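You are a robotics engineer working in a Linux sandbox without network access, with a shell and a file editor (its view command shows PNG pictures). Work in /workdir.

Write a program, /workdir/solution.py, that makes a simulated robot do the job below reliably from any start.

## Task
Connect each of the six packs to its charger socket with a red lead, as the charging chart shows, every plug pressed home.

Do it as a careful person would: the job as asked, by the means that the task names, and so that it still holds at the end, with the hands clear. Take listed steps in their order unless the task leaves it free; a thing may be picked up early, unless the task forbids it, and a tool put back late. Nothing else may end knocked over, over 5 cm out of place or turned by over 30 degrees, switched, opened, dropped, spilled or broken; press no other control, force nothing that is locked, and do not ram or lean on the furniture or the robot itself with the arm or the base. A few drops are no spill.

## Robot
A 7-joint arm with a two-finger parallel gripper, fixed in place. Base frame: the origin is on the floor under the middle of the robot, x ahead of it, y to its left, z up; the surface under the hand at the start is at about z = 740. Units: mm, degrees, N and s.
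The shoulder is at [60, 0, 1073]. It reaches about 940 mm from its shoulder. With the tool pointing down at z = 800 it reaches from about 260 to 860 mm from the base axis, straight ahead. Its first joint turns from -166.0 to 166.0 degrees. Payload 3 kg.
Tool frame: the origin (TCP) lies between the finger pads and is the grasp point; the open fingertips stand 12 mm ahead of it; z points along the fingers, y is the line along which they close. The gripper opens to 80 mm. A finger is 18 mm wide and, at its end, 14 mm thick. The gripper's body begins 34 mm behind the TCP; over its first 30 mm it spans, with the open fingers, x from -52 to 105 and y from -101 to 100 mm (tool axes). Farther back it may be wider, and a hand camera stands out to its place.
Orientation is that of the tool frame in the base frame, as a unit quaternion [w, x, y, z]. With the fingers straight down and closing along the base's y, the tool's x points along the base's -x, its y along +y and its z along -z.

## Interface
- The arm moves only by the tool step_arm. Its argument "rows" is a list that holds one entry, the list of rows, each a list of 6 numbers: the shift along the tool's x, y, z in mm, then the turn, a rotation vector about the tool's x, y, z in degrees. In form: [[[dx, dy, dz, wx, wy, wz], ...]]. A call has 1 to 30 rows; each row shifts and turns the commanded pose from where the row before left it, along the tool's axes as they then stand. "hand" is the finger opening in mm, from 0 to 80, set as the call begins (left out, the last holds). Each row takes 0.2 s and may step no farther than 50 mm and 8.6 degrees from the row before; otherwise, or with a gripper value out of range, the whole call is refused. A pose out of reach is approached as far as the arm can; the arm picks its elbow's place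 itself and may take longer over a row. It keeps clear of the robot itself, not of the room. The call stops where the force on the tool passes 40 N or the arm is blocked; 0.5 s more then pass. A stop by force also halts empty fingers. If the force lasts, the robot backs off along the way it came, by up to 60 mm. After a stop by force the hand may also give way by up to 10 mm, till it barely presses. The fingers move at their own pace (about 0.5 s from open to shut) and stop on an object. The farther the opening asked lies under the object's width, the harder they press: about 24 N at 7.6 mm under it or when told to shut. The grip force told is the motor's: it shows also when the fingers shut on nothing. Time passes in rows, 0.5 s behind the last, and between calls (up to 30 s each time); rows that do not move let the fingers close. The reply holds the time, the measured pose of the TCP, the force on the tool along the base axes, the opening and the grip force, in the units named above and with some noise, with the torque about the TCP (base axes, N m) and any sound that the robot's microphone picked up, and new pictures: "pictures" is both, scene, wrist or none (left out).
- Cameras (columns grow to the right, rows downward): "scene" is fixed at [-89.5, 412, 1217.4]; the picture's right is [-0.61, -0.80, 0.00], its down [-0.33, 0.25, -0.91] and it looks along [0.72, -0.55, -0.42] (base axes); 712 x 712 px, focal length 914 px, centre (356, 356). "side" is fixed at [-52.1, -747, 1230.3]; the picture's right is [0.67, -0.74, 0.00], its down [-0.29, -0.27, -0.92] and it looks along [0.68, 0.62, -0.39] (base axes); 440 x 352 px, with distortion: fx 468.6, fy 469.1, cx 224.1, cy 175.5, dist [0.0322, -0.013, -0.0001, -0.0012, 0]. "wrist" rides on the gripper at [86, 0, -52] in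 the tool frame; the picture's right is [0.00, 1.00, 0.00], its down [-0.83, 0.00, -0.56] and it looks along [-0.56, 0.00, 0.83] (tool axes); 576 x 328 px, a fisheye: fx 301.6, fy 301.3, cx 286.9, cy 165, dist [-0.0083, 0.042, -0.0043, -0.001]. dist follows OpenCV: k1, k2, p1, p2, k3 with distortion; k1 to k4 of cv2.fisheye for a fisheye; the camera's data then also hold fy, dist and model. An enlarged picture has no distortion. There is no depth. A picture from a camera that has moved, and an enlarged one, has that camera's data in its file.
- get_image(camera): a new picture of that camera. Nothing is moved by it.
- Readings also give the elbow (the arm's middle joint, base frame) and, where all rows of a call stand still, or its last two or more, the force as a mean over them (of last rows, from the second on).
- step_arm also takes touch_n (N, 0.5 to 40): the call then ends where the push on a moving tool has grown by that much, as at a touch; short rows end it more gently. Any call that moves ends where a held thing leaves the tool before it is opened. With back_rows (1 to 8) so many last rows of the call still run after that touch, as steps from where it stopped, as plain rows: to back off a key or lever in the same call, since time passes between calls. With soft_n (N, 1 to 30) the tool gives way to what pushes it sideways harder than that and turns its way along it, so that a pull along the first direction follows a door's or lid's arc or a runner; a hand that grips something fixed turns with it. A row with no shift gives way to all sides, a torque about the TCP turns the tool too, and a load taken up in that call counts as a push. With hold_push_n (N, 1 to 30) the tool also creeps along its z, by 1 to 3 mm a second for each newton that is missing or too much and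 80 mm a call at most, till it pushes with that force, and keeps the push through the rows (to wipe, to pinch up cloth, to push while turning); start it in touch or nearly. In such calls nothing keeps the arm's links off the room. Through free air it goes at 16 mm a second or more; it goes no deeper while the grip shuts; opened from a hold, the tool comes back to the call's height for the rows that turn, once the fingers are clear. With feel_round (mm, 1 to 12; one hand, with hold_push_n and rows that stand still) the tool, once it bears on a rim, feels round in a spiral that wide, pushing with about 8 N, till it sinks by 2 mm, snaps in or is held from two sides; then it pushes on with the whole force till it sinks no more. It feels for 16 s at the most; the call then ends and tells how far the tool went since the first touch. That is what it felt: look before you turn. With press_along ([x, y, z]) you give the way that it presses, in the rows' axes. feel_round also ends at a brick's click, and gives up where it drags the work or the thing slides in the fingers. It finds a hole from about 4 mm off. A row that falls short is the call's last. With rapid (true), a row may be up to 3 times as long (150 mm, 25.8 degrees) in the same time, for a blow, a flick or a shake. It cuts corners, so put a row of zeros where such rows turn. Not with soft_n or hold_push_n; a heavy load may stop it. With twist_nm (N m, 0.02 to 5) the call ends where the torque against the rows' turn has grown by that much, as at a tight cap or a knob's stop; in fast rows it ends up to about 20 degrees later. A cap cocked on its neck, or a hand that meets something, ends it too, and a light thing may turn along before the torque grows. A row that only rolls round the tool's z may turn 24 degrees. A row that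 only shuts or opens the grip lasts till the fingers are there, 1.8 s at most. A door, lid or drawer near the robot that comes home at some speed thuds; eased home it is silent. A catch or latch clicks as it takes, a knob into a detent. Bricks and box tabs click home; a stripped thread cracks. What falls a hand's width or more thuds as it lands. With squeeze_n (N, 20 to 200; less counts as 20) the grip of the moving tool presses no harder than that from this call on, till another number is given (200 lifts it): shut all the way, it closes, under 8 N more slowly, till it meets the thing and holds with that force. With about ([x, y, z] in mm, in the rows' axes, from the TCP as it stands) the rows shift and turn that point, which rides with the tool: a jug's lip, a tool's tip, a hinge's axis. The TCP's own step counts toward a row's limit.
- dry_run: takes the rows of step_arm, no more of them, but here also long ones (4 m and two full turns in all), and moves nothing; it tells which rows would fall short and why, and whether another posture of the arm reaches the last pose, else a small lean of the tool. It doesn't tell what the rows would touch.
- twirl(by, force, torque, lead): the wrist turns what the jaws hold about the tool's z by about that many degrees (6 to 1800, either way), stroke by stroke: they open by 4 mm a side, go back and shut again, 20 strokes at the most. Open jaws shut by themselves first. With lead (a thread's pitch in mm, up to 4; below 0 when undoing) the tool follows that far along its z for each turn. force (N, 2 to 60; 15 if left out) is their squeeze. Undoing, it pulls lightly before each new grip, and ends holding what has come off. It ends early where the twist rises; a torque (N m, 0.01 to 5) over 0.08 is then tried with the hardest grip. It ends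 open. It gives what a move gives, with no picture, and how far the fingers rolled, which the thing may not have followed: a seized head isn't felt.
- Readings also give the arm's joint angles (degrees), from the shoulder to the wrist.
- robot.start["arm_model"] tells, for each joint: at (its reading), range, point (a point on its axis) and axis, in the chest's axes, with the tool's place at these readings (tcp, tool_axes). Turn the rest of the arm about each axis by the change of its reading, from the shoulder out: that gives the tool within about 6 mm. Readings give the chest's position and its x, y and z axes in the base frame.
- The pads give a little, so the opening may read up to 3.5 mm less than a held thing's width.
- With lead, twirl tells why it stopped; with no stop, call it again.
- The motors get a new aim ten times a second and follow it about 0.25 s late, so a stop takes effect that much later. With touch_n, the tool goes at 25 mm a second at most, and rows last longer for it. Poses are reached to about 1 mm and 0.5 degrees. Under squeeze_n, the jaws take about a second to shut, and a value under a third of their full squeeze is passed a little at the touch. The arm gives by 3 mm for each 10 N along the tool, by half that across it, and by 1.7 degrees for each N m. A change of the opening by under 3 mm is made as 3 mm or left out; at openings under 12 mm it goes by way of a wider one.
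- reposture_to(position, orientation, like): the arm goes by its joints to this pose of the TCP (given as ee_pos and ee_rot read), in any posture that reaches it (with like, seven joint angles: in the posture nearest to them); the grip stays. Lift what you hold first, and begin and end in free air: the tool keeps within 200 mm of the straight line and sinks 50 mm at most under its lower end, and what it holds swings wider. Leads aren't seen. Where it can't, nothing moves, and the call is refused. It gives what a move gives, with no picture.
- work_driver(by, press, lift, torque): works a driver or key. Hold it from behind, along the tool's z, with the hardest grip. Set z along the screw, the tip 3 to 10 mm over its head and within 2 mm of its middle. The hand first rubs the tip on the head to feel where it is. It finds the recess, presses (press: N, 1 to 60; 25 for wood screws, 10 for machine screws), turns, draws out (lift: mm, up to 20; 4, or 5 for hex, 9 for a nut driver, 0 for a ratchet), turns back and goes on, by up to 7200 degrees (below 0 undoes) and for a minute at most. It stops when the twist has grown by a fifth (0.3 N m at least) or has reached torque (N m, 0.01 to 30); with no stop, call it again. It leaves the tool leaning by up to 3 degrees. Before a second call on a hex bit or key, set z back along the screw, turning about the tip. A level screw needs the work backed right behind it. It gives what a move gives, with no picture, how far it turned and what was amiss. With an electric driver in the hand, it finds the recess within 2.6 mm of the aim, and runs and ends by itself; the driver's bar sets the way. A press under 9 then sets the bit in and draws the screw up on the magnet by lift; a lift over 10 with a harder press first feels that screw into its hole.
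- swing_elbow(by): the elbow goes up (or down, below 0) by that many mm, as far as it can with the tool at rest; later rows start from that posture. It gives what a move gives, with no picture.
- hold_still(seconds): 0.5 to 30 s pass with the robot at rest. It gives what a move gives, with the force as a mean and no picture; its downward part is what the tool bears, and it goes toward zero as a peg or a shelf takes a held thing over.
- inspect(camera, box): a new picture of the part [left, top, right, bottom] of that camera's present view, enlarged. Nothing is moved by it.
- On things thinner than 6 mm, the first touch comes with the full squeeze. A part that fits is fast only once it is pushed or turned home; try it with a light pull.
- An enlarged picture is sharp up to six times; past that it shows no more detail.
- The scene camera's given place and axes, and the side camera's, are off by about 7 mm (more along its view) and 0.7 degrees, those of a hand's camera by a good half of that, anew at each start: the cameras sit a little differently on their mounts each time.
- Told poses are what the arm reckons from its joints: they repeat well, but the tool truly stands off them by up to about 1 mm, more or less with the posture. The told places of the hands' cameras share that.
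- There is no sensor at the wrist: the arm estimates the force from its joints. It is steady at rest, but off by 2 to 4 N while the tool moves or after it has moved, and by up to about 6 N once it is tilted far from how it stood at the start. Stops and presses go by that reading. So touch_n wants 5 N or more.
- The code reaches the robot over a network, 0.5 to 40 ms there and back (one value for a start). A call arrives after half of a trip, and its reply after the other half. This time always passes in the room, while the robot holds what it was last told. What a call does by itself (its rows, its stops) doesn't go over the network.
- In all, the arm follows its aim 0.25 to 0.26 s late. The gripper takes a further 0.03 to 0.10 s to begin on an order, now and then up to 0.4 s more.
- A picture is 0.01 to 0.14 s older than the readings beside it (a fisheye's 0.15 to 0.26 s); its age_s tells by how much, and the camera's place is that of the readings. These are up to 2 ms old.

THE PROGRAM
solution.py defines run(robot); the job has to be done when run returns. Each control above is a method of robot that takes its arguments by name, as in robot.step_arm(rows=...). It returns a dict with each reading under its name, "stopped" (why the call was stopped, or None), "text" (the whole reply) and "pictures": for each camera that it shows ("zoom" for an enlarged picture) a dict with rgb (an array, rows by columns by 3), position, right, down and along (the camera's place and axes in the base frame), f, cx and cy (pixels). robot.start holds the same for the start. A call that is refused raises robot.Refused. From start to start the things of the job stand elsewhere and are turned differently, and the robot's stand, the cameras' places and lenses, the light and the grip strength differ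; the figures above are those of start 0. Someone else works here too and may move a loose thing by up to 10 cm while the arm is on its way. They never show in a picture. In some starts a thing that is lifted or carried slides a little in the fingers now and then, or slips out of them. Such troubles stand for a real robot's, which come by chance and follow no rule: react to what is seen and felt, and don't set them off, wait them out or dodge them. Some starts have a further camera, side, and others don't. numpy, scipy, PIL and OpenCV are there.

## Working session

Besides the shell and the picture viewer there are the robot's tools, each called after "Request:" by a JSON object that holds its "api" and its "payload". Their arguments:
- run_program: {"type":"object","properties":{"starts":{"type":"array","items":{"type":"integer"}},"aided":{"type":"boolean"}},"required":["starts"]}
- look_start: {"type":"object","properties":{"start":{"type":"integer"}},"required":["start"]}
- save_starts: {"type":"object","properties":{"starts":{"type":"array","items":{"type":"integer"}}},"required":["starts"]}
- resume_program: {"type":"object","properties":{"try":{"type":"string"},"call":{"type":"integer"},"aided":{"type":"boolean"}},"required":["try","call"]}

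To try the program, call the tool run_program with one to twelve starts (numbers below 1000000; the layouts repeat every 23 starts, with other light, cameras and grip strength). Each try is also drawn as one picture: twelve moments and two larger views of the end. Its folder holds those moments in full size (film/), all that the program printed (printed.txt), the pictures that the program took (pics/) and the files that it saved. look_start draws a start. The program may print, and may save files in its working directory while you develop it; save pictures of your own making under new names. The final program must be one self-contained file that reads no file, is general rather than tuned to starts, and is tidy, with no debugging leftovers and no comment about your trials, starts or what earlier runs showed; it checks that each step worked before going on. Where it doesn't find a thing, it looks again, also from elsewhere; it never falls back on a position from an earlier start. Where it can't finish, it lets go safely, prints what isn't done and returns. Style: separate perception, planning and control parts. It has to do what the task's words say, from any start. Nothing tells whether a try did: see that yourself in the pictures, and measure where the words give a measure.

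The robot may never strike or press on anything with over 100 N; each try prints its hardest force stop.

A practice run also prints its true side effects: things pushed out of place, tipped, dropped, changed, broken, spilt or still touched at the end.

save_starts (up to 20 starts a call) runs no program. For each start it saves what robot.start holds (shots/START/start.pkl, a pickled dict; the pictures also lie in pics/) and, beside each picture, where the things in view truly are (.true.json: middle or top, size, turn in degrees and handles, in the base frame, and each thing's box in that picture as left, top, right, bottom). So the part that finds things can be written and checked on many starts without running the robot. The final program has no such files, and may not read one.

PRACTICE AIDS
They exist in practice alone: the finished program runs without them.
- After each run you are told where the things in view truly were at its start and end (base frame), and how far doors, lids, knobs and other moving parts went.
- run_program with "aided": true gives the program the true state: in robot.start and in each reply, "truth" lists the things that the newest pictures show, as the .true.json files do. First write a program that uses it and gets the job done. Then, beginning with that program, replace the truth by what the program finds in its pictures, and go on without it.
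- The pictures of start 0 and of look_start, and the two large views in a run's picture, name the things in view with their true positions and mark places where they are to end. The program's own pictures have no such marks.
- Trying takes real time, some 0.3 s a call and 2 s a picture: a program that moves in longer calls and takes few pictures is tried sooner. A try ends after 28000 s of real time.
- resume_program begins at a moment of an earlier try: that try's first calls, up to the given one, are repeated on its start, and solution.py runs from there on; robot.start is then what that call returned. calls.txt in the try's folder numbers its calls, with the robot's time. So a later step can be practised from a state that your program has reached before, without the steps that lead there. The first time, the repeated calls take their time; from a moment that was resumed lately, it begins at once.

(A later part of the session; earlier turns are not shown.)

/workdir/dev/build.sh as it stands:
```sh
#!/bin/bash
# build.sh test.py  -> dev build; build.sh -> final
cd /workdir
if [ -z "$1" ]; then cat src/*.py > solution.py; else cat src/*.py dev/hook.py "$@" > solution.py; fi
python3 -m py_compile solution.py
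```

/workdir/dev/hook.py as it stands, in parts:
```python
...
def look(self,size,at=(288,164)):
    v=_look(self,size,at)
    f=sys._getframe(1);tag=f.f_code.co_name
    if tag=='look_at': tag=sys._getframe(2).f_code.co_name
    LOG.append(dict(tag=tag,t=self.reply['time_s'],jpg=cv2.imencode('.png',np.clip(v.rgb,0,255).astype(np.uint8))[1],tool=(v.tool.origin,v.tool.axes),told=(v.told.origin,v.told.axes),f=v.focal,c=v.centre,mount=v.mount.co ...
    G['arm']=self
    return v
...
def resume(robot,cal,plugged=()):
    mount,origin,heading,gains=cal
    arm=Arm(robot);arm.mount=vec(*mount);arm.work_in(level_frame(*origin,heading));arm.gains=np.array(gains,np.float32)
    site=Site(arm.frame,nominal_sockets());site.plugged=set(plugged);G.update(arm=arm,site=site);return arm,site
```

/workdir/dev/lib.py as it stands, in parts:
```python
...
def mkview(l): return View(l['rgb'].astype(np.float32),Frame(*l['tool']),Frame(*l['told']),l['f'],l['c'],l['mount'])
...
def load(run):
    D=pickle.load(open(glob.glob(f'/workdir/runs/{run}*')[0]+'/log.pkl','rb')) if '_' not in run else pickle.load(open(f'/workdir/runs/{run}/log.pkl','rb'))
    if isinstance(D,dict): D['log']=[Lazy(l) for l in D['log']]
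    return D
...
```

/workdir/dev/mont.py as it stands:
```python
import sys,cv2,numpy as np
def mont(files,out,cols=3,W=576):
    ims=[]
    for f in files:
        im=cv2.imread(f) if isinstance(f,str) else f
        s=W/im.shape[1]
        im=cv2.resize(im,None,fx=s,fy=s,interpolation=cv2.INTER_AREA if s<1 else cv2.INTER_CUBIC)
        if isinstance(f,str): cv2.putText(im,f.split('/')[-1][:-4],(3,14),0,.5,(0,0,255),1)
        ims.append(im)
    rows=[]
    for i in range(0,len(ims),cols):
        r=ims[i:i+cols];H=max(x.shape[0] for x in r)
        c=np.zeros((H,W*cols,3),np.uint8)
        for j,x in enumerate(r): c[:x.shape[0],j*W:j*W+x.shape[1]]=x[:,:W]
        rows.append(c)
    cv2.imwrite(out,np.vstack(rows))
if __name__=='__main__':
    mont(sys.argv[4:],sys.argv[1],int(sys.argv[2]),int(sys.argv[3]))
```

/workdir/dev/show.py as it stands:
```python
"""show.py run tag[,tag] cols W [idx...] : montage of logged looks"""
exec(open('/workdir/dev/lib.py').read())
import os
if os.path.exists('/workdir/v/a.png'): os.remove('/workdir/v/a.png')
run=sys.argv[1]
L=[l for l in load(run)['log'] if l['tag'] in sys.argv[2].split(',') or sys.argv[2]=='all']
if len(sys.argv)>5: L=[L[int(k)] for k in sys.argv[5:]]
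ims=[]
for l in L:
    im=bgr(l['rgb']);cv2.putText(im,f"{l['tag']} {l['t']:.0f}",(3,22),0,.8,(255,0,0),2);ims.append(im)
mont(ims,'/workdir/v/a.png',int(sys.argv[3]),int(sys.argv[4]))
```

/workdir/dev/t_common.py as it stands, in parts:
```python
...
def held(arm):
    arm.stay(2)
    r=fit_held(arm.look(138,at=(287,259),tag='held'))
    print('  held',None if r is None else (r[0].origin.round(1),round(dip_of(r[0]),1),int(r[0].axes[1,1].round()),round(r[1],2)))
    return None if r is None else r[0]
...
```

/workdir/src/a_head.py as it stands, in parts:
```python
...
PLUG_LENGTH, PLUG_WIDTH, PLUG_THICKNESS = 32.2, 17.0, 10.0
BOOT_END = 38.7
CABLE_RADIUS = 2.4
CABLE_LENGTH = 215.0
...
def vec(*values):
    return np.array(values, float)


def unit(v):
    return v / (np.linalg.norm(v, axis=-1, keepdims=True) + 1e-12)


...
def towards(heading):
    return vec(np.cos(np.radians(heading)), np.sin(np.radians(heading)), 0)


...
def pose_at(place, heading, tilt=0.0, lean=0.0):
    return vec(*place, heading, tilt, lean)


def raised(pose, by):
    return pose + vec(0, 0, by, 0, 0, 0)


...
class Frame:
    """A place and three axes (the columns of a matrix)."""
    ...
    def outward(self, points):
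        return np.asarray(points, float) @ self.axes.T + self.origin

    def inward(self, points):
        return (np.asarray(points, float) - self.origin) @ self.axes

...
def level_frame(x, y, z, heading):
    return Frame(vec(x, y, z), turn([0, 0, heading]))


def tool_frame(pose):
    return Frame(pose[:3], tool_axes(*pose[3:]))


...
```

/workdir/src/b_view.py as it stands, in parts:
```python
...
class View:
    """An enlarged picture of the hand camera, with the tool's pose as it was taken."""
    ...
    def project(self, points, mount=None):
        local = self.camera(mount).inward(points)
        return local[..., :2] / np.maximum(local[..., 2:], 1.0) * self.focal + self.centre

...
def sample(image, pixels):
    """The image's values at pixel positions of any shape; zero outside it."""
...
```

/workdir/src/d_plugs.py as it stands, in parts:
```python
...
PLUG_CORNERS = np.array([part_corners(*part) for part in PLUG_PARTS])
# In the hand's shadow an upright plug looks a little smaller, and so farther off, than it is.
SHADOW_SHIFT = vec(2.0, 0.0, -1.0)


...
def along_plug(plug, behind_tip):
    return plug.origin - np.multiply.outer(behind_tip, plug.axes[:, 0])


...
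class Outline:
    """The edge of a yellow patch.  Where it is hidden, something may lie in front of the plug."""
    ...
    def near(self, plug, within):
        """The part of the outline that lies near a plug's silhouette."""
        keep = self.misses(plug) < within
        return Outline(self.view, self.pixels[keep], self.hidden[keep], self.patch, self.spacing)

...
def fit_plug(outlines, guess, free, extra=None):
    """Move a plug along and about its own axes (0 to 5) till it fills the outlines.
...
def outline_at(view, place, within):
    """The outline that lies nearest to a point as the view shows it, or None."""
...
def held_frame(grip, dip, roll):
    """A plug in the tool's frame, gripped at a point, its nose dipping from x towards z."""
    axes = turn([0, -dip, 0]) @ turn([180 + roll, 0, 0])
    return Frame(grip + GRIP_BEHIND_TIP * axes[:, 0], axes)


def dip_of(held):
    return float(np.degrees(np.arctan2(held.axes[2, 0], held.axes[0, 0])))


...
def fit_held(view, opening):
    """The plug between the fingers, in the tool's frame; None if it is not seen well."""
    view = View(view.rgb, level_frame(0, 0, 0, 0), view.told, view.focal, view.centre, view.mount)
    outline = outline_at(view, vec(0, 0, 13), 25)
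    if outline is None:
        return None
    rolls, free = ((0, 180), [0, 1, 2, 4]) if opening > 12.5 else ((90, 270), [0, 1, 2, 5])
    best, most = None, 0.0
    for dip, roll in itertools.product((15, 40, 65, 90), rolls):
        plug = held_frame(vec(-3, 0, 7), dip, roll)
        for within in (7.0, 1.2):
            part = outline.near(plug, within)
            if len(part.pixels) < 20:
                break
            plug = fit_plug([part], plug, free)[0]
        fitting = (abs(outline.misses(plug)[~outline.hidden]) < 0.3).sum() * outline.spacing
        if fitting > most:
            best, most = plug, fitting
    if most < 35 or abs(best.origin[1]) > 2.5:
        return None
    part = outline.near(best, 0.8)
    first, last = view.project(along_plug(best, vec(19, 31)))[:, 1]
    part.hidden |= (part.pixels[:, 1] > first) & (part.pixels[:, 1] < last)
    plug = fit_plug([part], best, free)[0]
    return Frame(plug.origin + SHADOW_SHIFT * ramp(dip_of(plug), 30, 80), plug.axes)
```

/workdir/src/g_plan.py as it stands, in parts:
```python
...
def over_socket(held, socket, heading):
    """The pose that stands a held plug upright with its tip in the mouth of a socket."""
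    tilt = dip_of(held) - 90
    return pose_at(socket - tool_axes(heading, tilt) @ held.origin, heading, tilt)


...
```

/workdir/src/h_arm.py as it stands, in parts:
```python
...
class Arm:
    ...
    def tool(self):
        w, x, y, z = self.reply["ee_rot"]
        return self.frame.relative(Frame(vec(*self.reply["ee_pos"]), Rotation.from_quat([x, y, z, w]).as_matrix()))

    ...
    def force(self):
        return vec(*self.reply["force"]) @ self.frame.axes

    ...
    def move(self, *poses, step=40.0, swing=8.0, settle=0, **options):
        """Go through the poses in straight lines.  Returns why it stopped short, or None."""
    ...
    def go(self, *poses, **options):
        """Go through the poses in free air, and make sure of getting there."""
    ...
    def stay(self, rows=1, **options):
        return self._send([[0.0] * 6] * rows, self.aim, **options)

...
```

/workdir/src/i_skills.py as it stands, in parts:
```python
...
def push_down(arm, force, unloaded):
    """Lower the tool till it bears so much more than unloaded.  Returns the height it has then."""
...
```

View /workdir/v/a.png

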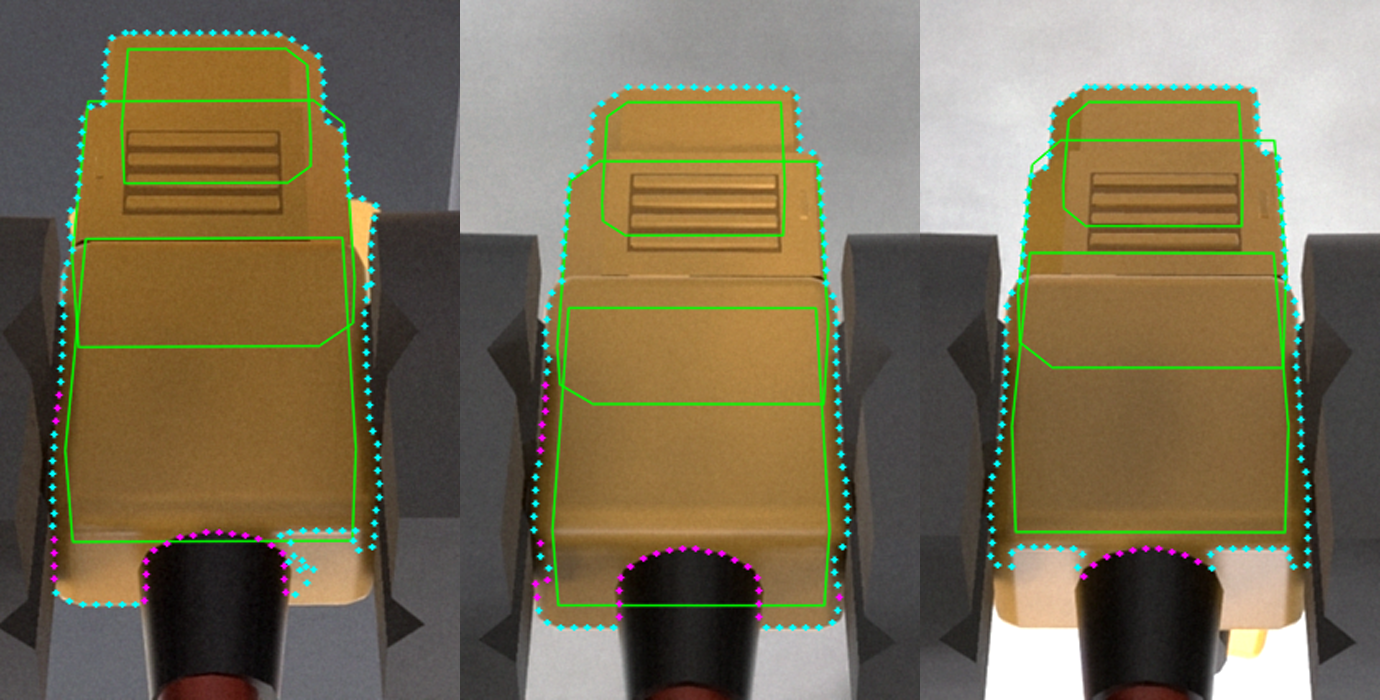

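```bash
cd /workdir; python3 - <<'EOF'
s=open('src/d_plugs.py').read()
s=s.replace('''# In the hand's shadow an upright plug looks a little smaller, and so farther off, than it is.
SHADOW_SHIFT = vec(2.0, 0.0, -1.0)
''','')
old=s[s.index('    part = outline.near(best, 0.8)'):]
new='''    if dip_of(best) < 68:
        return fit_plug([outline.near(best, 0.8)], best, free)[0]
    return fit_upright(outline, best, free)


def sharp_edges(view, pixels, outward):
    """Moves points across an edge to where the colours of its two sides mix evenly."""
    steps = np.arange(-6, 6.5, 0.5)
    profiles = sample(view.rgb, pixels[:, None] + steps[:, None] * outward[:, None])
    inside, outside = profiles[:, :4].mean(1), profiles[:, -4:].mean(1)
    contrast = inside - outside
    share = ((profiles - outside[:, None]) * contrast[:, None]).sum(2) / ((contrast ** 2).sum(1, keepdims=True) + 1)
    return pixels + outward * (share.clip(0, 1).sum(1, keepdims=True) * 0.5 - 6.25)


def fit_upright(outline, plug, free):
    """Fit a held plug by its front half and by its boot, as its rear face mirrors the hand."""
    view = outline.view
    part = outline.near(plug, 1.2)
    line = view.project(along_plug(plug, np.arange(24.0, 40.0, 0.1)) + [BOOT_RADIUS, 0, 0])
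    red = sample(cv2.blur(view.rgb[..., 0], (9, 3)), line)
    black = red < 0.5 * np.median(red[:30])
    front = part.pixels[(part.pixels[:, 1] < view.project(along_plug(plug, 13.0) + [4, 0, 0])[1]) & ~part.hidden]
    if len(front) < 15 or not black.any():
        return None
    for _ in range(2):
        misses = [Outline(view, front + step, np.zeros(len(front), bool), None, 0).misses(plug) for step in ([0, 0], [1, 0], [0, 1])]
        edge = sharp_edges(view, front, unit(np.stack([misses[1] - misses[0], misses[2] - misses[0]], 1)))

        def boot(plug):
            near_side = unit(np.cross([0, 1, 0], plug.axes[:, 0]))
            return [(view.project(along_plug(plug, PLUG_LENGTH) + BOOT_RADIUS * near_side)[1] - line[np.argmax(black), 1]) / 10] * 6

        plug = fit_plug([Outline(view, edge, np.zeros(len(edge), bool), None, 0)], plug, free, boot)[0]
    return plug
'''
s=s.replace(old,new)
open('src/d_plugs.py','w').write(s)
s=open('src/a_head.py').read()
s=s.replace("BOOT_END = 38.7\n","BOOT_END, BOOT_RADIUS = 38.7, 3.9\n")
open('src/a_head.py','w').write(s)
EOF
cat > dev/heldcheck.py <<'EOF'
exec(open('/workdir/dev/lib.py').read())
import re
def cases(runs):
    for run in runs:
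        P=open(f'/workdir/runs/{run}/printed.txt').read().splitlines()
        L=[l for l in load(run)['log'] if l['tag']=='measure_held']
        for ln in P:
            m=re.match(r'(\d+)s  held \[(.*?)\] (-?\d+) ([WT]) err\[(.*?)\] tilt(\d+)',ln)
            if not m: continue
            l=min(L,key=lambda l:abs(l['t']-int(m[1])))
            o=vec(*map(float,m[2].split()));d=float(m[3]);e=vec(*map(float,m[5].split()))
            T=Frame(*l['tool']);c=T.inward(T.outward(o-19*vec(np.cos(np.radians(d)),0,np.sin(np.radians(d))))-e)
            tt=np.degrees(np.arcsin(T.axes[2,0]))
            yield run,l,c,int(m[6]),tt,m[4]
if __name__=='__main__':
    E=[]
    for run,l,c,tilt,tt,mode in cases(sys.argv[1:]):
        h=fit_held(mkview(l),l['opening'])
        if h is None: print(run,l['t'],None);continue
        e=along_plug(h,19)-c
        print(run,int(l['t']),mode,h.origin.round(1),f"{dip_of(h):.1f}",'err',e.round(1),'true dip',round(90+tt-tilt) if tt>8 else (round(90+tt-tilt),round(90+tt+tilt)))
        E.append([*e,dip_of(h)-(90+tt-tilt) if tt>8 else np.nan])
    print(np.nanmean(E,0),np.nanstd(E,0))
EOF
python3 dev/heldcheck.py 033_start{0,20,4,13} 025_start{0,20,4,13}
```

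```text
033_start0 91 W [-6.6 -0.4 31.8] 87.2 err [-0.   0.1 -0.7] true dip 87
033_start0 97 W [-9.1 -0.3 31.2] 93.1 err [-0.5  0.3 -1.1] true dip 92
033_start0 104 W [-9.7 -0.3 31.8] 92.8 err [-1.3 -0.1  0.1] true dip (88, 92)
033_start0 166 W [-4.8 -0.4 32.1] 84.1 err [-0.6 -0.9 -0.7] true dip 84
033_start0 172 W [-6.8 -0.3 32. ] 88.8 err [-0.8 -0.4 -0.7] true dip 88
033_start0 184 W [-6.4 -0.6 32.1] 88.3 err [-1.4 -0.3 -0.3] true dip (86, 88)
033_start20 89 W [-9.3 -0.1 33. ] 89.7 err [-1.3 -0.3 -0.3] true dip 90
033_start20 98 W [-9.3 -0.2 32.5] 90.1 err [-0.1  0.1 -0.8] true dip (90, 90)
033_start20 170 W [-2.3  0.1 32. ] 81.4 err [-0.   0.4 -0.7] true dip 81
033_start20 177 W [-5.4 -0.2 31.9] 86.9 err [-0.   0.2 -0.2] true dip 86
033_start20 188 W [-5.3 -0.2 31.9] 86.6 err [-0.9  0.  -1.2] true dip (86, 86)
033_start20 298 W [-8.   0.1 33.1] 86.8 err [-1.4 -0.4 -0.6] true dip 87
033_start20 305 W [-7.1 -0.  32.4] 87.2 err [-1.   0.3 -0.1] true dip (87, 93)
033_start4 110 W [-9.1  0.5 32.2] 91.8 err [-0.6  1.  -0.2] true dip 91
033_start4 118 W [-9.7  0.7 32.1] 91.4 err [-1.2  0.5 -0.3] true dip (89, 91)
033_start4 171 W [-5.8 -0.1 32.9] 86.4 err [-0.4  0.4  0. ] true dip 86
033_start4 183 W [-5.6  0.4 32.5] 85.9 err [ 0.   0.2 -0.7] true dip (84, 86)
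033_start13 97 W [-9.3  0.2 33.6] 91.7 err [-2.  -0.4  0.4] true dip 91
033_start13 105 W [-9.4  0.3 33.5] 91.5 err [-1.7  0.4  0.5] true dip (89, 91)
033_start13 190 W [-4.9 -0.2 33.9] 85.1 err [-0.3  0.3 -0.3] true dip 85
033_start13 195 W [-7.4  0.  33.8] 89.8 err [ 0.2  0.3 -0.4] true dip 89
033_start13 207 W [-7.6  0.4 33.7] 89.6 err [-0.9  0.2 -1.7] true dip (86, 90)
033_start13 315 W [-10.6   0.5  34.6] 93.2 err [-0.3  0.3 -0.4] true dip 92
033_start13 323 W [-11.1   0.6  34.6] 92.8 err [-1.3  0.3 -0.7] true dip (88, 92)
025_start0 90 W [-8.2 -0.3 31.6] 89.2 err [-0.2  0.4 -0.6] true dip 89
025_start0 98 W [-8.6 -0.4 31.9] 88.8 err [-1.1 -0.1 -0.3] true dip (89, 91)
025_start0 166 W [ 0.7  0.1 29.2] 84.6 err [-0.1  0.3 -0.9] true dip 84
025_start20 89 W [-7.  -0.2 33.9] 84.7 err [-0.4 -0.  -0.1] true dip 85
025_start20 96 W [-8.8 -0.2 33.9] 88.7 err [-1.2 -0.3  0.2] true dip 89
025_start20 104 W [-7.4 -0.  33.8] 86.3 err [-0.1 -0.2 -0.2] true dip (86, 94)
025_start4 91 W [-7.2  0.6 32.7] 86.8 err [ 0.3  0.8 -0.3] true dip 87
025_start4 97 W [-10.    0.6  32.2] 92.7 err [-0.9  0.1 -0.2] true dip 92
025_start4 105 W [-10.2   0.5  32.5] 92.3 err [-0.5  0.8 -0.5] true dip (88, 92)
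025_start4 177 W [ 3.2 -0.1 30.1] 82.0 err [-0.4 -0.   0.5] true dip 82
025_start4 183 W [ 2.4 -0.2 29.8] 83.3 err [-0.4 -0.5 -0.1] true dip 83
025_start13 89 W [-8.   0.4 32.6] 86.0 err [-1.5 -0.2 -0.8] true dip 86
025_start13 96 W [-9.9  0.3 32.3] 89.7 err [-1.1  0.1 -0.4] true dip 89
025_start13 103 W [-9.8  0.2 32.2] 89.5 err [-1.7  0.1 -0.6] true dip (89, 91)
[-0.71  0.1  -0.41  0.38] [0.6  0.38 0.45 0.43]
```

```bash
cd /workdir; cat > dev/t_a.py <<'EOF'
def _run(robot):
    arm,site=resume(robot,([-3.731, 1.748, 5.766, -0.142, -0.04, 0.216], [519.03, -142.59, 739.96], -0.021, [0.9801, 0.9974, 1.0238]),[])
    for dx,dy in ((0,0),(-1,0),(1,0),(0,1),(0,-1),(-2,0),(2,0),(0,2),(0,-2),(-1.2,1.2),(1.2,-1.2),(1.2,1.2),(-1.2,-1.2),(0,3),(0,-3),(-3,0)):
        arm.go(pose_at((-50,15,90),270),step=15)
        arm.stay(2);held=fit_held(arm.look(138,at=(287,259)),arm.opening)
        mouth=over_socket(held,site.sockets[2],270)
        aim=mouth+vec(dx,dy,0,0,0,0)
        arm.go(raised(aim,20),step=12)
        arm.go(raised(aim,3),step=4,settle=1)
        u=arm.force[2];arm.sounds.clear()
        out=f"{dx},{dy} held{held.origin} {dip_of(held):.0f}"
        e=lambda:arm.tool.origin-mouth[:3]
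        arm.move(raised(aim,-2),step=2)
        push_down(arm,6,u);out+=f" touch{e()}"
        c=arm.pose
        arm.move(*[c+vec(*towards(180+a)[:2]*1.4,-a/240,0,0,0) for a in range(0,541,45)],raised(c,-2.3))
        out+=f" stir{e()} {arm.force[2]-u:.0f}N"
        push_down(arm,17,u);out+=f" push{e()} {arm.sounds}"
        print(out)
        arm.move(raised(arm.pose,12),raised(mouth,25),step=3)
EOF
dev/build.sh dev/t_a.py
```

```text
(no output)
```

Request:
{"api": "resume_program", "payload": {"try": "025_start0", "call": 54, "aided": false}}

```text
start 0: the program crashed; ended at 277 s after 130 calls; force stops 0; side effects: ch lead2 b is still touched; ch lead2 is still touched; picture: runs/034_start0/film.png
truly, at the start (base frame, mm): charging lead middle [659.0, 33.0, 754.0]; yellow plug middle [756.0, 3.0, 745.0], turned -104.0 degrees; yellow plug middle [556.0, 52.0, 745.0], turned -104.0 degrees; charging lead middle [640.0, 85.0, 743.0]; yellow plug middle [741.0, 65.0, 745.0], turned -101.0 degrees; yellow plug middle [539.0, 105.0, 745.0], turned -101.0 degrees; charging lead middle [550.0, 155.0, 743.0]; yellow plug middle [652.0, 168.0, 745.0], turned -83.0 degrees; yellow plug middle [447.0, 143.0, 745.0], turned -83.0 degrees; charging lead middle [697.0, -328.0, 744.0]; yellow plug middle [799.0, -318.0, 745.0], turned -85.0 degrees; yellow plug middle [594.0, -335.0, 745.0], turned -85.0 degrees; charging lead middle [562.0, -371.0, 743.0]; yellow plug middle [660.0, -405.0, 745.0], turned -109.0 degrees; yellow plug middle [465.0, -336.0, 745.0], turned -109.0 degrees; charging lead middle [629.0, -461.0, 743.0]
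truly, at the end (base frame, mm): charging lead middle [659.0, 33.0, 754.0]; yellow plug middle [756.0, 3.0, 745.0], turned -104.0 degrees; yellow plug middle [556.0, 52.0, 745.0], turned -104.0 degrees; charging lead middle [640.0, 85.0, 743.0]; yellow plug middle [741.0, 65.0, 745.0], turned -101.0 degrees; yellow plug middle [539.0, 105.0, 745.0], turned -101.0 degrees; charging lead middle [464.0, -69.0, 836.0]; yellow plug middle [459.0, -4.0, 759.0], turned 28.0 degrees; yellow plug middle [469.0, -118.0, 817.0], turned 0.0 degrees; charging lead middle [697.0, -328.0, 744.0]; yellow plug middle [799.0, -318.0, 745.0], turned -85.0 degrees; yellow plug middle [594.0, -335.0, 745.0], turned -85.0 degrees; charging lead middle [562.0, -371.0, 743.0]; yellow plug middle [660.0, -405.0, 745.0], turned -109.0 degrees; yellow plug middle [465.0, -336.0, 745.0], turned -109.0 degrees; charging lead middle [629.0, -461.0, 743.0]
0,0 held[-8.8 -0.2 32.2] 88 touch[ 0.2  0.2 -2.1] stir[ 0.1  0.2 -2.3] 12N push[ 0.1  0.1 -2.3] []
-1,0 held[-8.9 -0.2 31.5] 89 touch[-0.7  0.4 -1.2] stir[-0.3  0.4 -2.8] 9N push[-0.1  0.2 -3.8] []
1,0 held[-8.9 -0.5 31.9] 90 touch[ 1.2  0.5 -1. ] stir[ 0.6  0.4 -1.5] 10N push[ 0.6  0.4 -1.8] []
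0,1 held[-8.8 -0.4 31.8] 90 touch[ 0.6  0.8 -1.6] stir[ 0.3  0.7 -2. ] 10N push[ 0.2  0.7 -2.2] []
0,-1 held[-8.4 -0.3 31.8] 89 touch[ 0.  -0.6 -2. ] stir[ 0.1 -1.1 -3.2] 10N push[ 0.  -1.3 -7.8] ['snap']
-2,0 held[-10.3  -0.3  31.9] 92 touch[-1.1  0.2 -1.9] stir[-0.7  0.2 -3.1] 10N push[-0.5  0.1 -7.9] ['snap']
2,0 held[-10.1  -0.9  31.6] 94 touch[ 1.9  0.1 -0.6] stir[ 2.6 -0.3 -0.7] 10N push[ 2.6 -0.4 -0.7] []
0,2 held[-10.8  -0.4  31.8] 94 touch[ 0.1  1.7 -2. ] stir[ 0.1  1.8 -2.2] 13N push[ 0.3  1.5 -7.8] ['snap']
0,-2 held[-9.4 -0.4 31.8] 91 touch[ 0.1 -1.8 -0.5] stir[ 0.6 -2.2 -0.6] 11N push[ 0.8 -2.3 -0.7] []
-1.2,1.2 held[-11.2  -0.4  31.8] 95 touch[-1.3  1.  -1.3] stir[-0.4  1.  -2.6] 9N push[-0.3  0.6 -7.9] ['snap']
1.2,-1.2 held[-10.9  -0.9  31.4] 94 touch[ 1.  -1.2 -0.2] stir[ 2.  -1.5 -0.5] 11N push[ 2.  -1.6 -0.6] []
Traceback (most recent call last):
  File "solution.py", line 1326, in run
    try: _run(robot)
         ~~~~^^^^^^^
  File "solution.py", line 1338, in _run
    mouth=over_socket(held,site.sockets[2],270)
  File "solution.py", line 855, in over_socket
    tilt = dip_of(held) - 90
           ~~~~~~^^^^^^
  File "solution.py", line 530, in dip_of
    return float(np.degrees(np.arctan2(held.axes[2, 0], held.axes[0, 0])))
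                                       ^^^^^^^^^
AttributeError: 'NoneType' object has no attribute 'axes'
```

```bash
cd /workdir; cat > dev/t_a.py <<'EOF'
def _run(robot):
    arm,site=resume(robot,([-3.731, 1.748, 5.766, -0.142, -0.04, 0.216], [519.03, -142.59, 739.96], -0.021, [0.9801, 0.9974, 1.0238]),[])
    arm.go(pose_at((-50,15,90),270),step=15)
    arm.stay(2);held=fit_held(arm.look(138,at=(287,259)),arm.opening)
    mouth=over_socket(held,site.sockets[2],270)
    e=lambda:arm.tool.origin-mouth[:3]
    for name,load,moves in (('x',9,[(-.5*k,0,0) for k in range(1,8)]),('yaw',9,[(0,0,a) for a in (1,2,3,1,-1,-2,-3)]),('y',9,[(0,a,0) for a in (1,2,0,-1,-2)]),('x',4,[(-.5*k,0,0) for k in range(1,8)]),('x+',4,[(.5*k,0,0) for k in range(1,6)])):
        aim=mouth+vec(0.4,0,0,0,0,0)
        arm.go(raised(aim,10),step=12)
        arm.go(raised(aim,3),step=4,settle=1)
        f=arm.force;arm.sounds.clear()
        arm.move(raised(aim,-2),step=2)
        push_down(arm,load,f[2]);print(name,load,e(),arm.force-f)
        c=arm.pose
        for dx,dy,a in moves:
            p=c+vec(dx,dy,0,a,0,0);p[:3]+=tool_frame(c).axes@held.origin-tool_frame(p).axes@held.origin
            arm.move(p,settle=1);print('   ',dx,dy,a,e(),arm.force-f)
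        arm.move(raised(arm.pose,12),step=3)
EOF
dev/build.sh dev/t_a.py; python3 dev/show.py 034_start0 _run 3 400 0 10 11
```

```text
(no output)
```

Request:
{"api": "resume_program", "payload": {"try": "025_start0", "call": 54, "aided": false}}

```text
start 0: the program ran to its end; ended at 155 s after 59 calls; force stops 0; side effects: ch lead2 b is still touched; ch lead2 is still touched; picture: runs/035_start0/film.png
truly, at the start (base frame, mm): charging lead middle [659.0, 33.0, 754.0]; yellow plug middle [756.0, 3.0, 745.0], turned -104.0 degrees; yellow plug middle [556.0, 52.0, 745.0], turned -104.0 degrees; charging lead middle [640.0, 85.0, 743.0]; yellow plug middle [741.0, 65.0, 745.0], turned -101.0 degrees; yellow plug middle [539.0, 105.0, 745.0], turned -101.0 degrees; charging lead middle [550.0, 155.0, 743.0]; yellow plug middle [652.0, 168.0, 745.0], turned -83.0 degrees; yellow plug middle [447.0, 143.0, 745.0], turned -83.0 degrees; charging lead middle [697.0, -328.0, 744.0]; yellow plug middle [799.0, -318.0, 745.0], turned -85.0 degrees; yellow plug middle [594.0, -335.0, 745.0], turned -85.0 degrees; charging lead middle [562.0, -371.0, 743.0]; yellow plug middle [660.0, -405.0, 745.0], turned -109.0 degrees; yellow plug middle [465.0, -336.0, 745.0], turned -109.0 degrees; charging lead middle [629.0, -461.0, 743.0]
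truly, at the end (base frame, mm): charging lead middle [659.0, 33.0, 754.0]; yellow plug middle [756.0, 3.0, 745.0], turned -104.0 degrees; yellow plug middle [556.0, 52.0, 745.0], turned -104.0 degrees; charging lead middle [640.0, 85.0, 743.0]; yellow plug middle [741.0, 65.0, 745.0], turned -101.0 degrees; yellow plug middle [539.0, 105.0, 745.0], turned -101.0 degrees; charging lead middle [504.0, -71.0, 826.0]; yellow plug middle [468.0, -4.0, 758.0], turned 48.0 degrees; yellow plug middle [522.0, -119.0, 802.0], turned 0.0 degrees; charging lead middle [697.0, -328.0, 744.0]; yellow plug middle [799.0, -318.0, 745.0], turned -85.0 degrees; yellow plug middle [594.0, -335.0, 745.0], turned -85.0 degrees; charging lead middle [562.0, -371.0, 743.0]; yellow plug middle [660.0, -405.0, 745.0], turned -109.0 degrees; yellow plug middle [465.0, -336.0, 745.0], turned -109.0 degrees; charging lead middle [629.0, -461.0, 743.0]
x 9 [ 0.2  0.4 -2.3] [-2.8  0.2 10.5]
    -0.5 0 0 [ 0.2  0.4 -2.3] [-2.7  0.2 10.2]
    -1.0 0 0 [ 0.   0.4 -2.4] [0.2 0.3 9.4]
    -1.5 0 0 [ 0.   0.4 -2.4] [0.4 0.3 9.3]
    -2.0 0 0 [ 0.   0.4 -2.4] [0.3 0.4 9.2]
    -2.5 0 0 [-0.3  0.4 -2.7] [3.2 0.3 7.6]
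    -3.0 0 0 [-0.3  0.4 -2.7] [3.2 0.4 7.7]
    -3.5 0 0 [-0.3  0.4 -2.7] [3.3 0.2 7.5]
yaw 9 [ 0.6  0.  -1.7] [-2.6  0.7  8.8]
    0 0 1 [ 0.8  0.1 -1.8] [-2.3  0.7  9. ]
    0 0 2 [ 0.8  0.  -1.9] [-2.3  0.1  9.4]
    0 0 3 [ 0.9  0.2 -2.1] [-2.3  1.   9. ]
    0 0 1 [ 0.5  0.  -2.3] [-1.2  2.8  9.2]
    0 0 -1 [ 0.3  0.2 -2.4] [-0.6  2.   8.1]
    0 0 -2 [ 0.1  0.2 -2.4] [-0.8  0.3  6.5]
    0 0 -3 [-0.1  0.1 -2.4] [-0.7  0.6  7.4]
y 9 [ 0.4  0.  -2.1] [-2.4  1.7 10.4]
    0 1 0 [ 0.3  0.  -2.2] [-0.4  0.6  9.3]
    0 2 0 [ 0.3  0.1 -2.2] [-1.7 -1.5  9.6]
    0 0 0 [ 0.3  0.  -2.3] [-2.   2.   9.9]
    0 -1 0 [ 0.4 -0.2 -2.3] [-2.3  4.7  9.7]
    0 -2 0 [ 0.  -0.8 -2.6] [-1.2  5.5  9.5]
x 4 [ 0.6 -0.2 -1.8] [-0.   0.6  3.7]
    -0.5 0 0 [ 0.5 -0.1 -1.8] [ 2.1 -0.7  3.2]
    -1.0 0 0 [-0.1 -0.3 -1.9] [2.8 0.9 2.7]
    -1.5 0 0 [-0.1 -0.3 -1.9] [2.8 1.1 2.6]
    -2.0 0 0 [-0.6 -0.3 -2. ] [2.9 1.3 2.7]
    -2.5 0 0 [-1.1 -0.2 -2.1] [3.4 1.  2.8]
    -3.0 0 0 [-1.9  0.  -1.3] [ 4.4 -0.5  2. ]
    -3.5 0 0 [-1.9  0.  -1.3] [ 4.3 -0.4  2.5]
x+ 4 [ 0.4 -0.3 -1.5] [-0.2  0.9  3. ]
    0.5 0 0 [ 0.4 -0.3 -1.5] [-0.1  0.8  3. ]
    1.0 0 0 [ 0.4 -0.3 -1.5] [-0.1  0.9  3.1]
    1.5 0 0 [ 0.8 -0.2 -1.7] [-3.6  0.7  3.8]
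    2.0 0 0 [ 0.8 -0.2 -1.7] [-3.5  0.5  3.8]
    2.5 0 0 [ 0.9 -0.3 -1.7] [-4.7  0.7  4.8]
```

View /workdir/v/a.png

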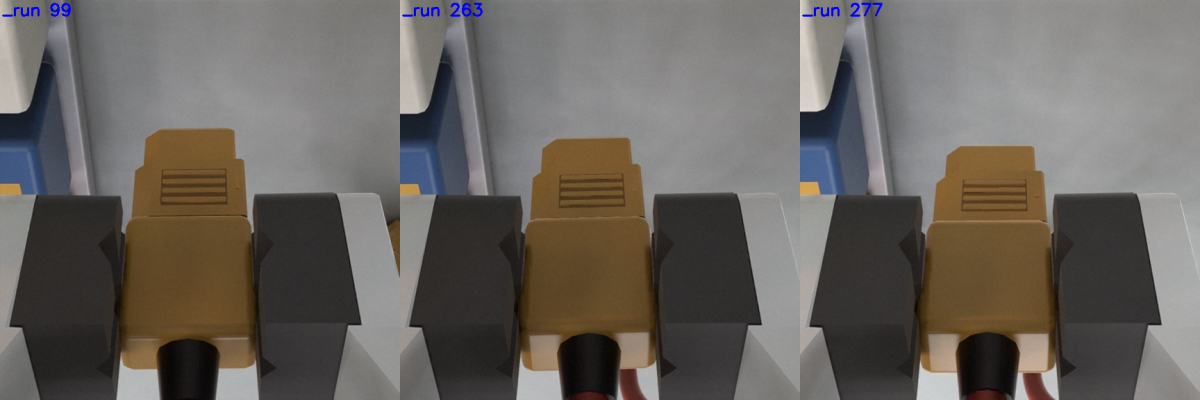

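```bash
cd /workdir
cat > /tmp/a.py <<'EOF'
exec(open('/workdir/dev/lib.py').read())
l=load('034_start0')['log'][-1]
v=mkview(l);view=View(v.rgb,level_frame(0,0,0,0),v.told,v.focal,v.centre,v.mount)
outline=outline_at(view,vec(0,0,13),25)
for dip, roll in itertools.product((15, 40, 65, 90), (0,180)):
    plug = held_frame(vec(-3, 0, 7), dip, roll)
    for within in (7.0, 1.2):
        part = outline.near(plug, within)
        plug = fit_plug([part], plug, [0,1,2,4])[0]
    print(dip,roll,plug.origin,dip_of(plug),(abs(outline.misses(plug)[~outline.hidden]) < 0.3).sum() * outline.spacing, fit_upright(outline,plug,[0,1,2,4]))
EOF
python3 /tmp/a.py | cut -c1-150 | grep -v "^  "
```

```text
15 0 [-3.85 -0.42 35.37] 69.77159170068525 28.228146912959282 Frame(origin=array([ 0.19, -1.81, 33.65]), axes=array([[ 0.74, -0.  ,  0.67],
15 180 [-1.19 -0.42 33.91] 63.856546560388864 25.405332221663354 Frame(origin=array([-2.45, -1.68, 36.07]), axes=array([[ 0.58,  0.  , -0.81],
40 0 [-3.67 -0.43 35.24] 69.07576604458002 28.228146912959282 Frame(origin=array([-0.12, -1.78, 34.22]), axes=array([[ 0.7 , -0.  ,  0.71],
40 180 [ 0.6  -0.42 33.43] 57.97074440081405 31.756665277079193 Frame(origin=array([-1.7 , -1.72, 35.6 ]), axes=array([[ 0.59,  0.  , -0.81],
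65 0 [-4.38 -0.42 35.45] 70.16447196657941 27.5224432401353 Frame(origin=array([-0.83, -1.73, 34.73]), axes=array([[ 0.7 , -0.  ,  0.71],
65 180 [-3.53 -0.41 35.17] 69.35483861449329 28.228146912959282 Frame(origin=array([-0.75, -1.68, 34.54]), axes=array([[ 0.71,  0.  , -0.71],
90 0 [-3.54 -0.43 35.23] 68.61347512138876 27.5224432401353 Frame(origin=array([-0.06, -1.77, 33.91]), axes=array([[ 0.74, -0.  ,  0.68],
90 180 [-0.09 -0.43 33.48] 60.823528188865474 25.405332221663354 Frame(origin=array([-0.59, -1.72, 34.3 ]), axes=array([[ 0.72,  0.  , -0.69],
```

```bash
cd /workdir; python3 - <<'EOF'
s=open('src/d_plugs.py').read()
s=s.replace("rolls, free = ((0, 180), [0, 1, 2, 4]) if opening > 12.5 else ((90, 270), [0, 1, 2, 5])","rolls, free = (0, 180) if opening > 12.5 else (90, 270), [0, 1, 2, 4, 5]")
open('src/d_plugs.py','w').write(s)
EOF
python3 dev/heldcheck.py 033_start{0,20,4,13} 025_start{0,20,4,13} | tail -1
cat > /tmp/a.py <<'EOF'
exec(open('/workdir/dev/lib.py').read())
for l in load('034_start0')['log']:
    h=fit_held(mkview(l),l['opening'])
    print(None if h is None else (h.origin,round(dip_of(h),1),np.degrees(h.axes[1,0]).round(1)))
EOF
python3 /tmp/a.py
cat > dev/t_a.py <<'EOF'
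def _run(robot):
    arm,site=resume(robot,([-3.731, 1.748, 5.766, -0.142, -0.04, 0.216], [519.03, -142.59, 739.96], -0.021, [0.9801, 0.9974, 1.0238]),[])
    for dx,dy in ((0,0),(0.5,0),(1,0),(0,1),(0,-1),(-1,0),(1,1),(1,-1),(-2,0),(0,2),(0,-2),(-1.2,1.2),(-1.2,-1.2),(2,0),(-3,0)):
        arm.go(pose_at((-50,15,90),270),step=15)
        arm.stay(2);held=fit_held(arm.look(138,at=(287,259)),arm.opening)
        mouth=over_socket(held,site.sockets[2],270)
        aim=mouth+vec(dx,dy,0,0,0,0)
        arm.go(raised(aim,20),step=12)
        arm.go(raised(aim,3),step=4,settle=1)
        u=arm.force[2];arm.sounds.clear()
        out=f"{dx},{dy} held{held.origin} {dip_of(held):.0f} {np.degrees(held.axes[1,0]):.1f}"
        e=lambda:arm.tool.origin-mouth[:3]
        arm.move(raised(aim,-3),step=2);out+=f" touch{e()}"
        arm.move(*[aim+vec(-0.7-2.6*np.sin(np.radians(a)),1.6*np.cos(np.radians(a)),-3.5-a/360*1.5,0,0,0) for a in range(0,1081,45)],aim+vec(-1,0,-8,0,0,0))
        out+=f" stir{e()} {arm.force[2]-u:.0f}N"
        push_down(arm,17,u);out+=f" push{e()} {arm.sounds}"
        print(out)
        arm.move(raised(arm.pose,12),raised(mouth,25),step=3)
EOF
dev/build.sh dev/t_a.py
```

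```text
[-0.72  0.11 -0.41  0.38] [0.61 0.36 0.45 0.42]
(array([-8.73, -0.2 , 32.1 ]), 88.6, np.float64(-0.2))
(array([-9.01, -0.23, 31.6 ]), 89.5, np.float64(-0.5))
(array([-8.9 , -0.54, 31.84]), 90.1, np.float64(-0.8))
(array([-8.8 , -0.52, 31.78]), 90.0, np.float64(-0.6))
(array([-8.47, -0.29, 31.87]), 88.7, np.float64(-0.0))
(array([-10.32,  -0.58,  31.9 ]), 92.5, np.float64(-0.8))
(array([-10.54,  -1.34,  31.99]), 93.3, np.float64(-2.1))
(array([-10.87,  -0.72,  31.88]), 94.0, np.float64(-0.8))
(array([-9.32, -0.69, 31.69]), 91.1, np.float64(-1.0))
(array([-11.11,  -0.37,  31.76]), 94.6, np.float64(0.0))
(array([-11.15,  -1.22,  31.55]), 94.1, np.float64(-1.4))
(array([-12.31,  -0.29,  31.44]), 97.2, np.float64(-1.3))
```

Request:
{"api": "resume_program", "payload": {"try": "025_start0", "call": 54, "aided": false}}

```text
start 0: the program crashed; ended at 301 s after 122 calls; force stops 0; side effects: ch lead2 b is still touched; picture: runs/036_start0/film.png
truly, at the start (base frame, mm): charging lead middle [659.0, 33.0, 754.0]; yellow plug middle [756.0, 3.0, 745.0], turned -104.0 degrees; yellow plug middle [556.0, 52.0, 745.0], turned -104.0 degrees; charging lead middle [640.0, 85.0, 743.0]; yellow plug middle [741.0, 65.0, 745.0], turned -101.0 degrees; yellow plug middle [539.0, 105.0, 745.0], turned -101.0 degrees; charging lead middle [550.0, 155.0, 743.0]; yellow plug middle [652.0, 168.0, 745.0], turned -83.0 degrees; yellow plug middle [447.0, 143.0, 745.0], turned -83.0 degrees; charging lead middle [697.0, -328.0, 744.0]; yellow plug middle [799.0, -318.0, 745.0], turned -85.0 degrees; yellow plug middle [594.0, -335.0, 745.0], turned -85.0 degrees; charging lead middle [562.0, -371.0, 743.0]; yellow plug middle [660.0, -405.0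, 745.0], turned -109.0 degrees; yellow plug middle [465.0, -336.0, 745.0], turned -109.0 degrees; charging lead middle [629.0, -461.0, 743.0]
truly, at the end (base frame, mm): charging lead middle [659.0, 33.0, 754.0]; yellow plug middle [756.0, 3.0, 745.0], turned -104.0 degrees; yellow plug middle [556.0, 52.0, 745.0], turned -104.0 degrees; charging lead middle [640.0, 85.0, 743.0]; yellow plug middle [741.0, 65.0, 745.0], turned -101.0 degrees; yellow plug middle [539.0, 105.0, 745.0], turned -101.0 degrees; charging lead middle [466.0, -67.0, 835.0]; yellow plug middle [465.0, -3.0, 759.0], turned 23.0 degrees; yellow plug middle [469.0, -118.0, 817.0], turned 0.0 degrees; charging lead middle [697.0, -328.0, 744.0]; yellow plug middle [799.0, -318.0, 745.0], turned -85.0 degrees; yellow plug middle [594.0, -335.0, 745.0], turned -85.0 degrees; charging lead middle [562.0, -371.0, 743.0]; yellow plug middle [660.0, -405.0, 745.0], turned -109.0 degrees; yellow plug middle [465.0, -336.0, 745.0], turned -109.0 degrees; charging lead middle [629.0, -461.0, 743.0]
0,0 held[-8.8 -0.2 32.2] 89 -0.5 touch[ 0.4  0.2 -1.8] stir[-0.  -0.3 -4.1] 9N push[ 0.3 -0.2 -4.8] []
0.5,0 held[-9.7 -0.9 31.8] 91 -0.5 touch[ 0.7  0.3 -1.9] stir[ 0.5 -0.5 -3.9] 13N push[ 0.6 -0.6 -7.8] ['snap']
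1,0 held[-11.   -1.   31.9] 93 -1.5 touch[ 1.1  0.3 -1.5] stir[ 1.  -0.3 -4. ] 12N push[ 1.2 -0.2 -7.9] ['snap']
0,1 held[-11.6  -1.   31.8] 95 -1.5 touch[ 0.1  1.1 -1.8] stir[ 0.7  1.  -3.9] 13N push[ 0.3  0.7 -7.9] ['snap']
0,-1 held[-11.1  -0.9  31.8] 94 -2.3 touch[-0.1 -0.9 -1.7] stir[ 0.5 -1.4 -3.9] 10N push[ 0.4 -1.3 -7.5] ['snap']
-1,0 held[-11.4  -1.   31.2] 98 -3.1 touch[-0.6  0.  -1.1] stir[ 0.1 -0.1 -3.3] 11N push[ 0.1 -0.2 -7.2] ['snap']
1,1 held[-12.1  -1.4  31.5] 97 -1.9 touch[ 1.2  0.7 -0.9] stir[ 1.4  0.9 -3.8] 12N push[ 1.2  0.8 -7.7] ['snap']
1,-1 held[-11.6  -1.   32. ] 95 -1.7 touch[ 1.  -0.3 -1.6] stir[ 1.  -1.7 -4.1] 13N push[ 1.  -1.7 -4.6] []
-2,0 held[-12.6  -0.6  30.9] 99 -2.2 touch[-2.1 -0.1 -0. ] stir[-0.9 -0.3 -1. ] 17N push[-0.9 -0.3 -1. ] []
0,2 held[-13.7   0.5  31.1] 99 1.1 touch[ 0.1  2.  -2.2] stir[-0.5  2.2 -3.8] 10N push[-0.4  1.9 -8. ] ['snap']
0,-2 held[-11.9  -0.3  31.3] 96 -0.3 touch[ 0.5 -2.2 -0.6] stir[ 0.1 -2.  -0.7] 20N push[ 0.1 -2.  -0.7] []
Traceback (most recent call last):
  File "solution.py", line 1326, in run
    try: _run(robot)
         ~~~~^^^^^^^
  File "solution.py", line 1338, in _run
    mouth=over_socket(held,site.sockets[2],270)
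  File "solution.py", line 855, in over_socket
    tilt = dip_of(held) - 90
           ~~~~~~^^^^^^
  File "solution.py", line 530, in dip_of
    return float(np.degrees(np.arctan2(held.axes[2, 0], held.axes[0, 0])))
                                       ^^^^^^^^^
AttributeError: 'NoneType' object has no attribute 'axes'
```

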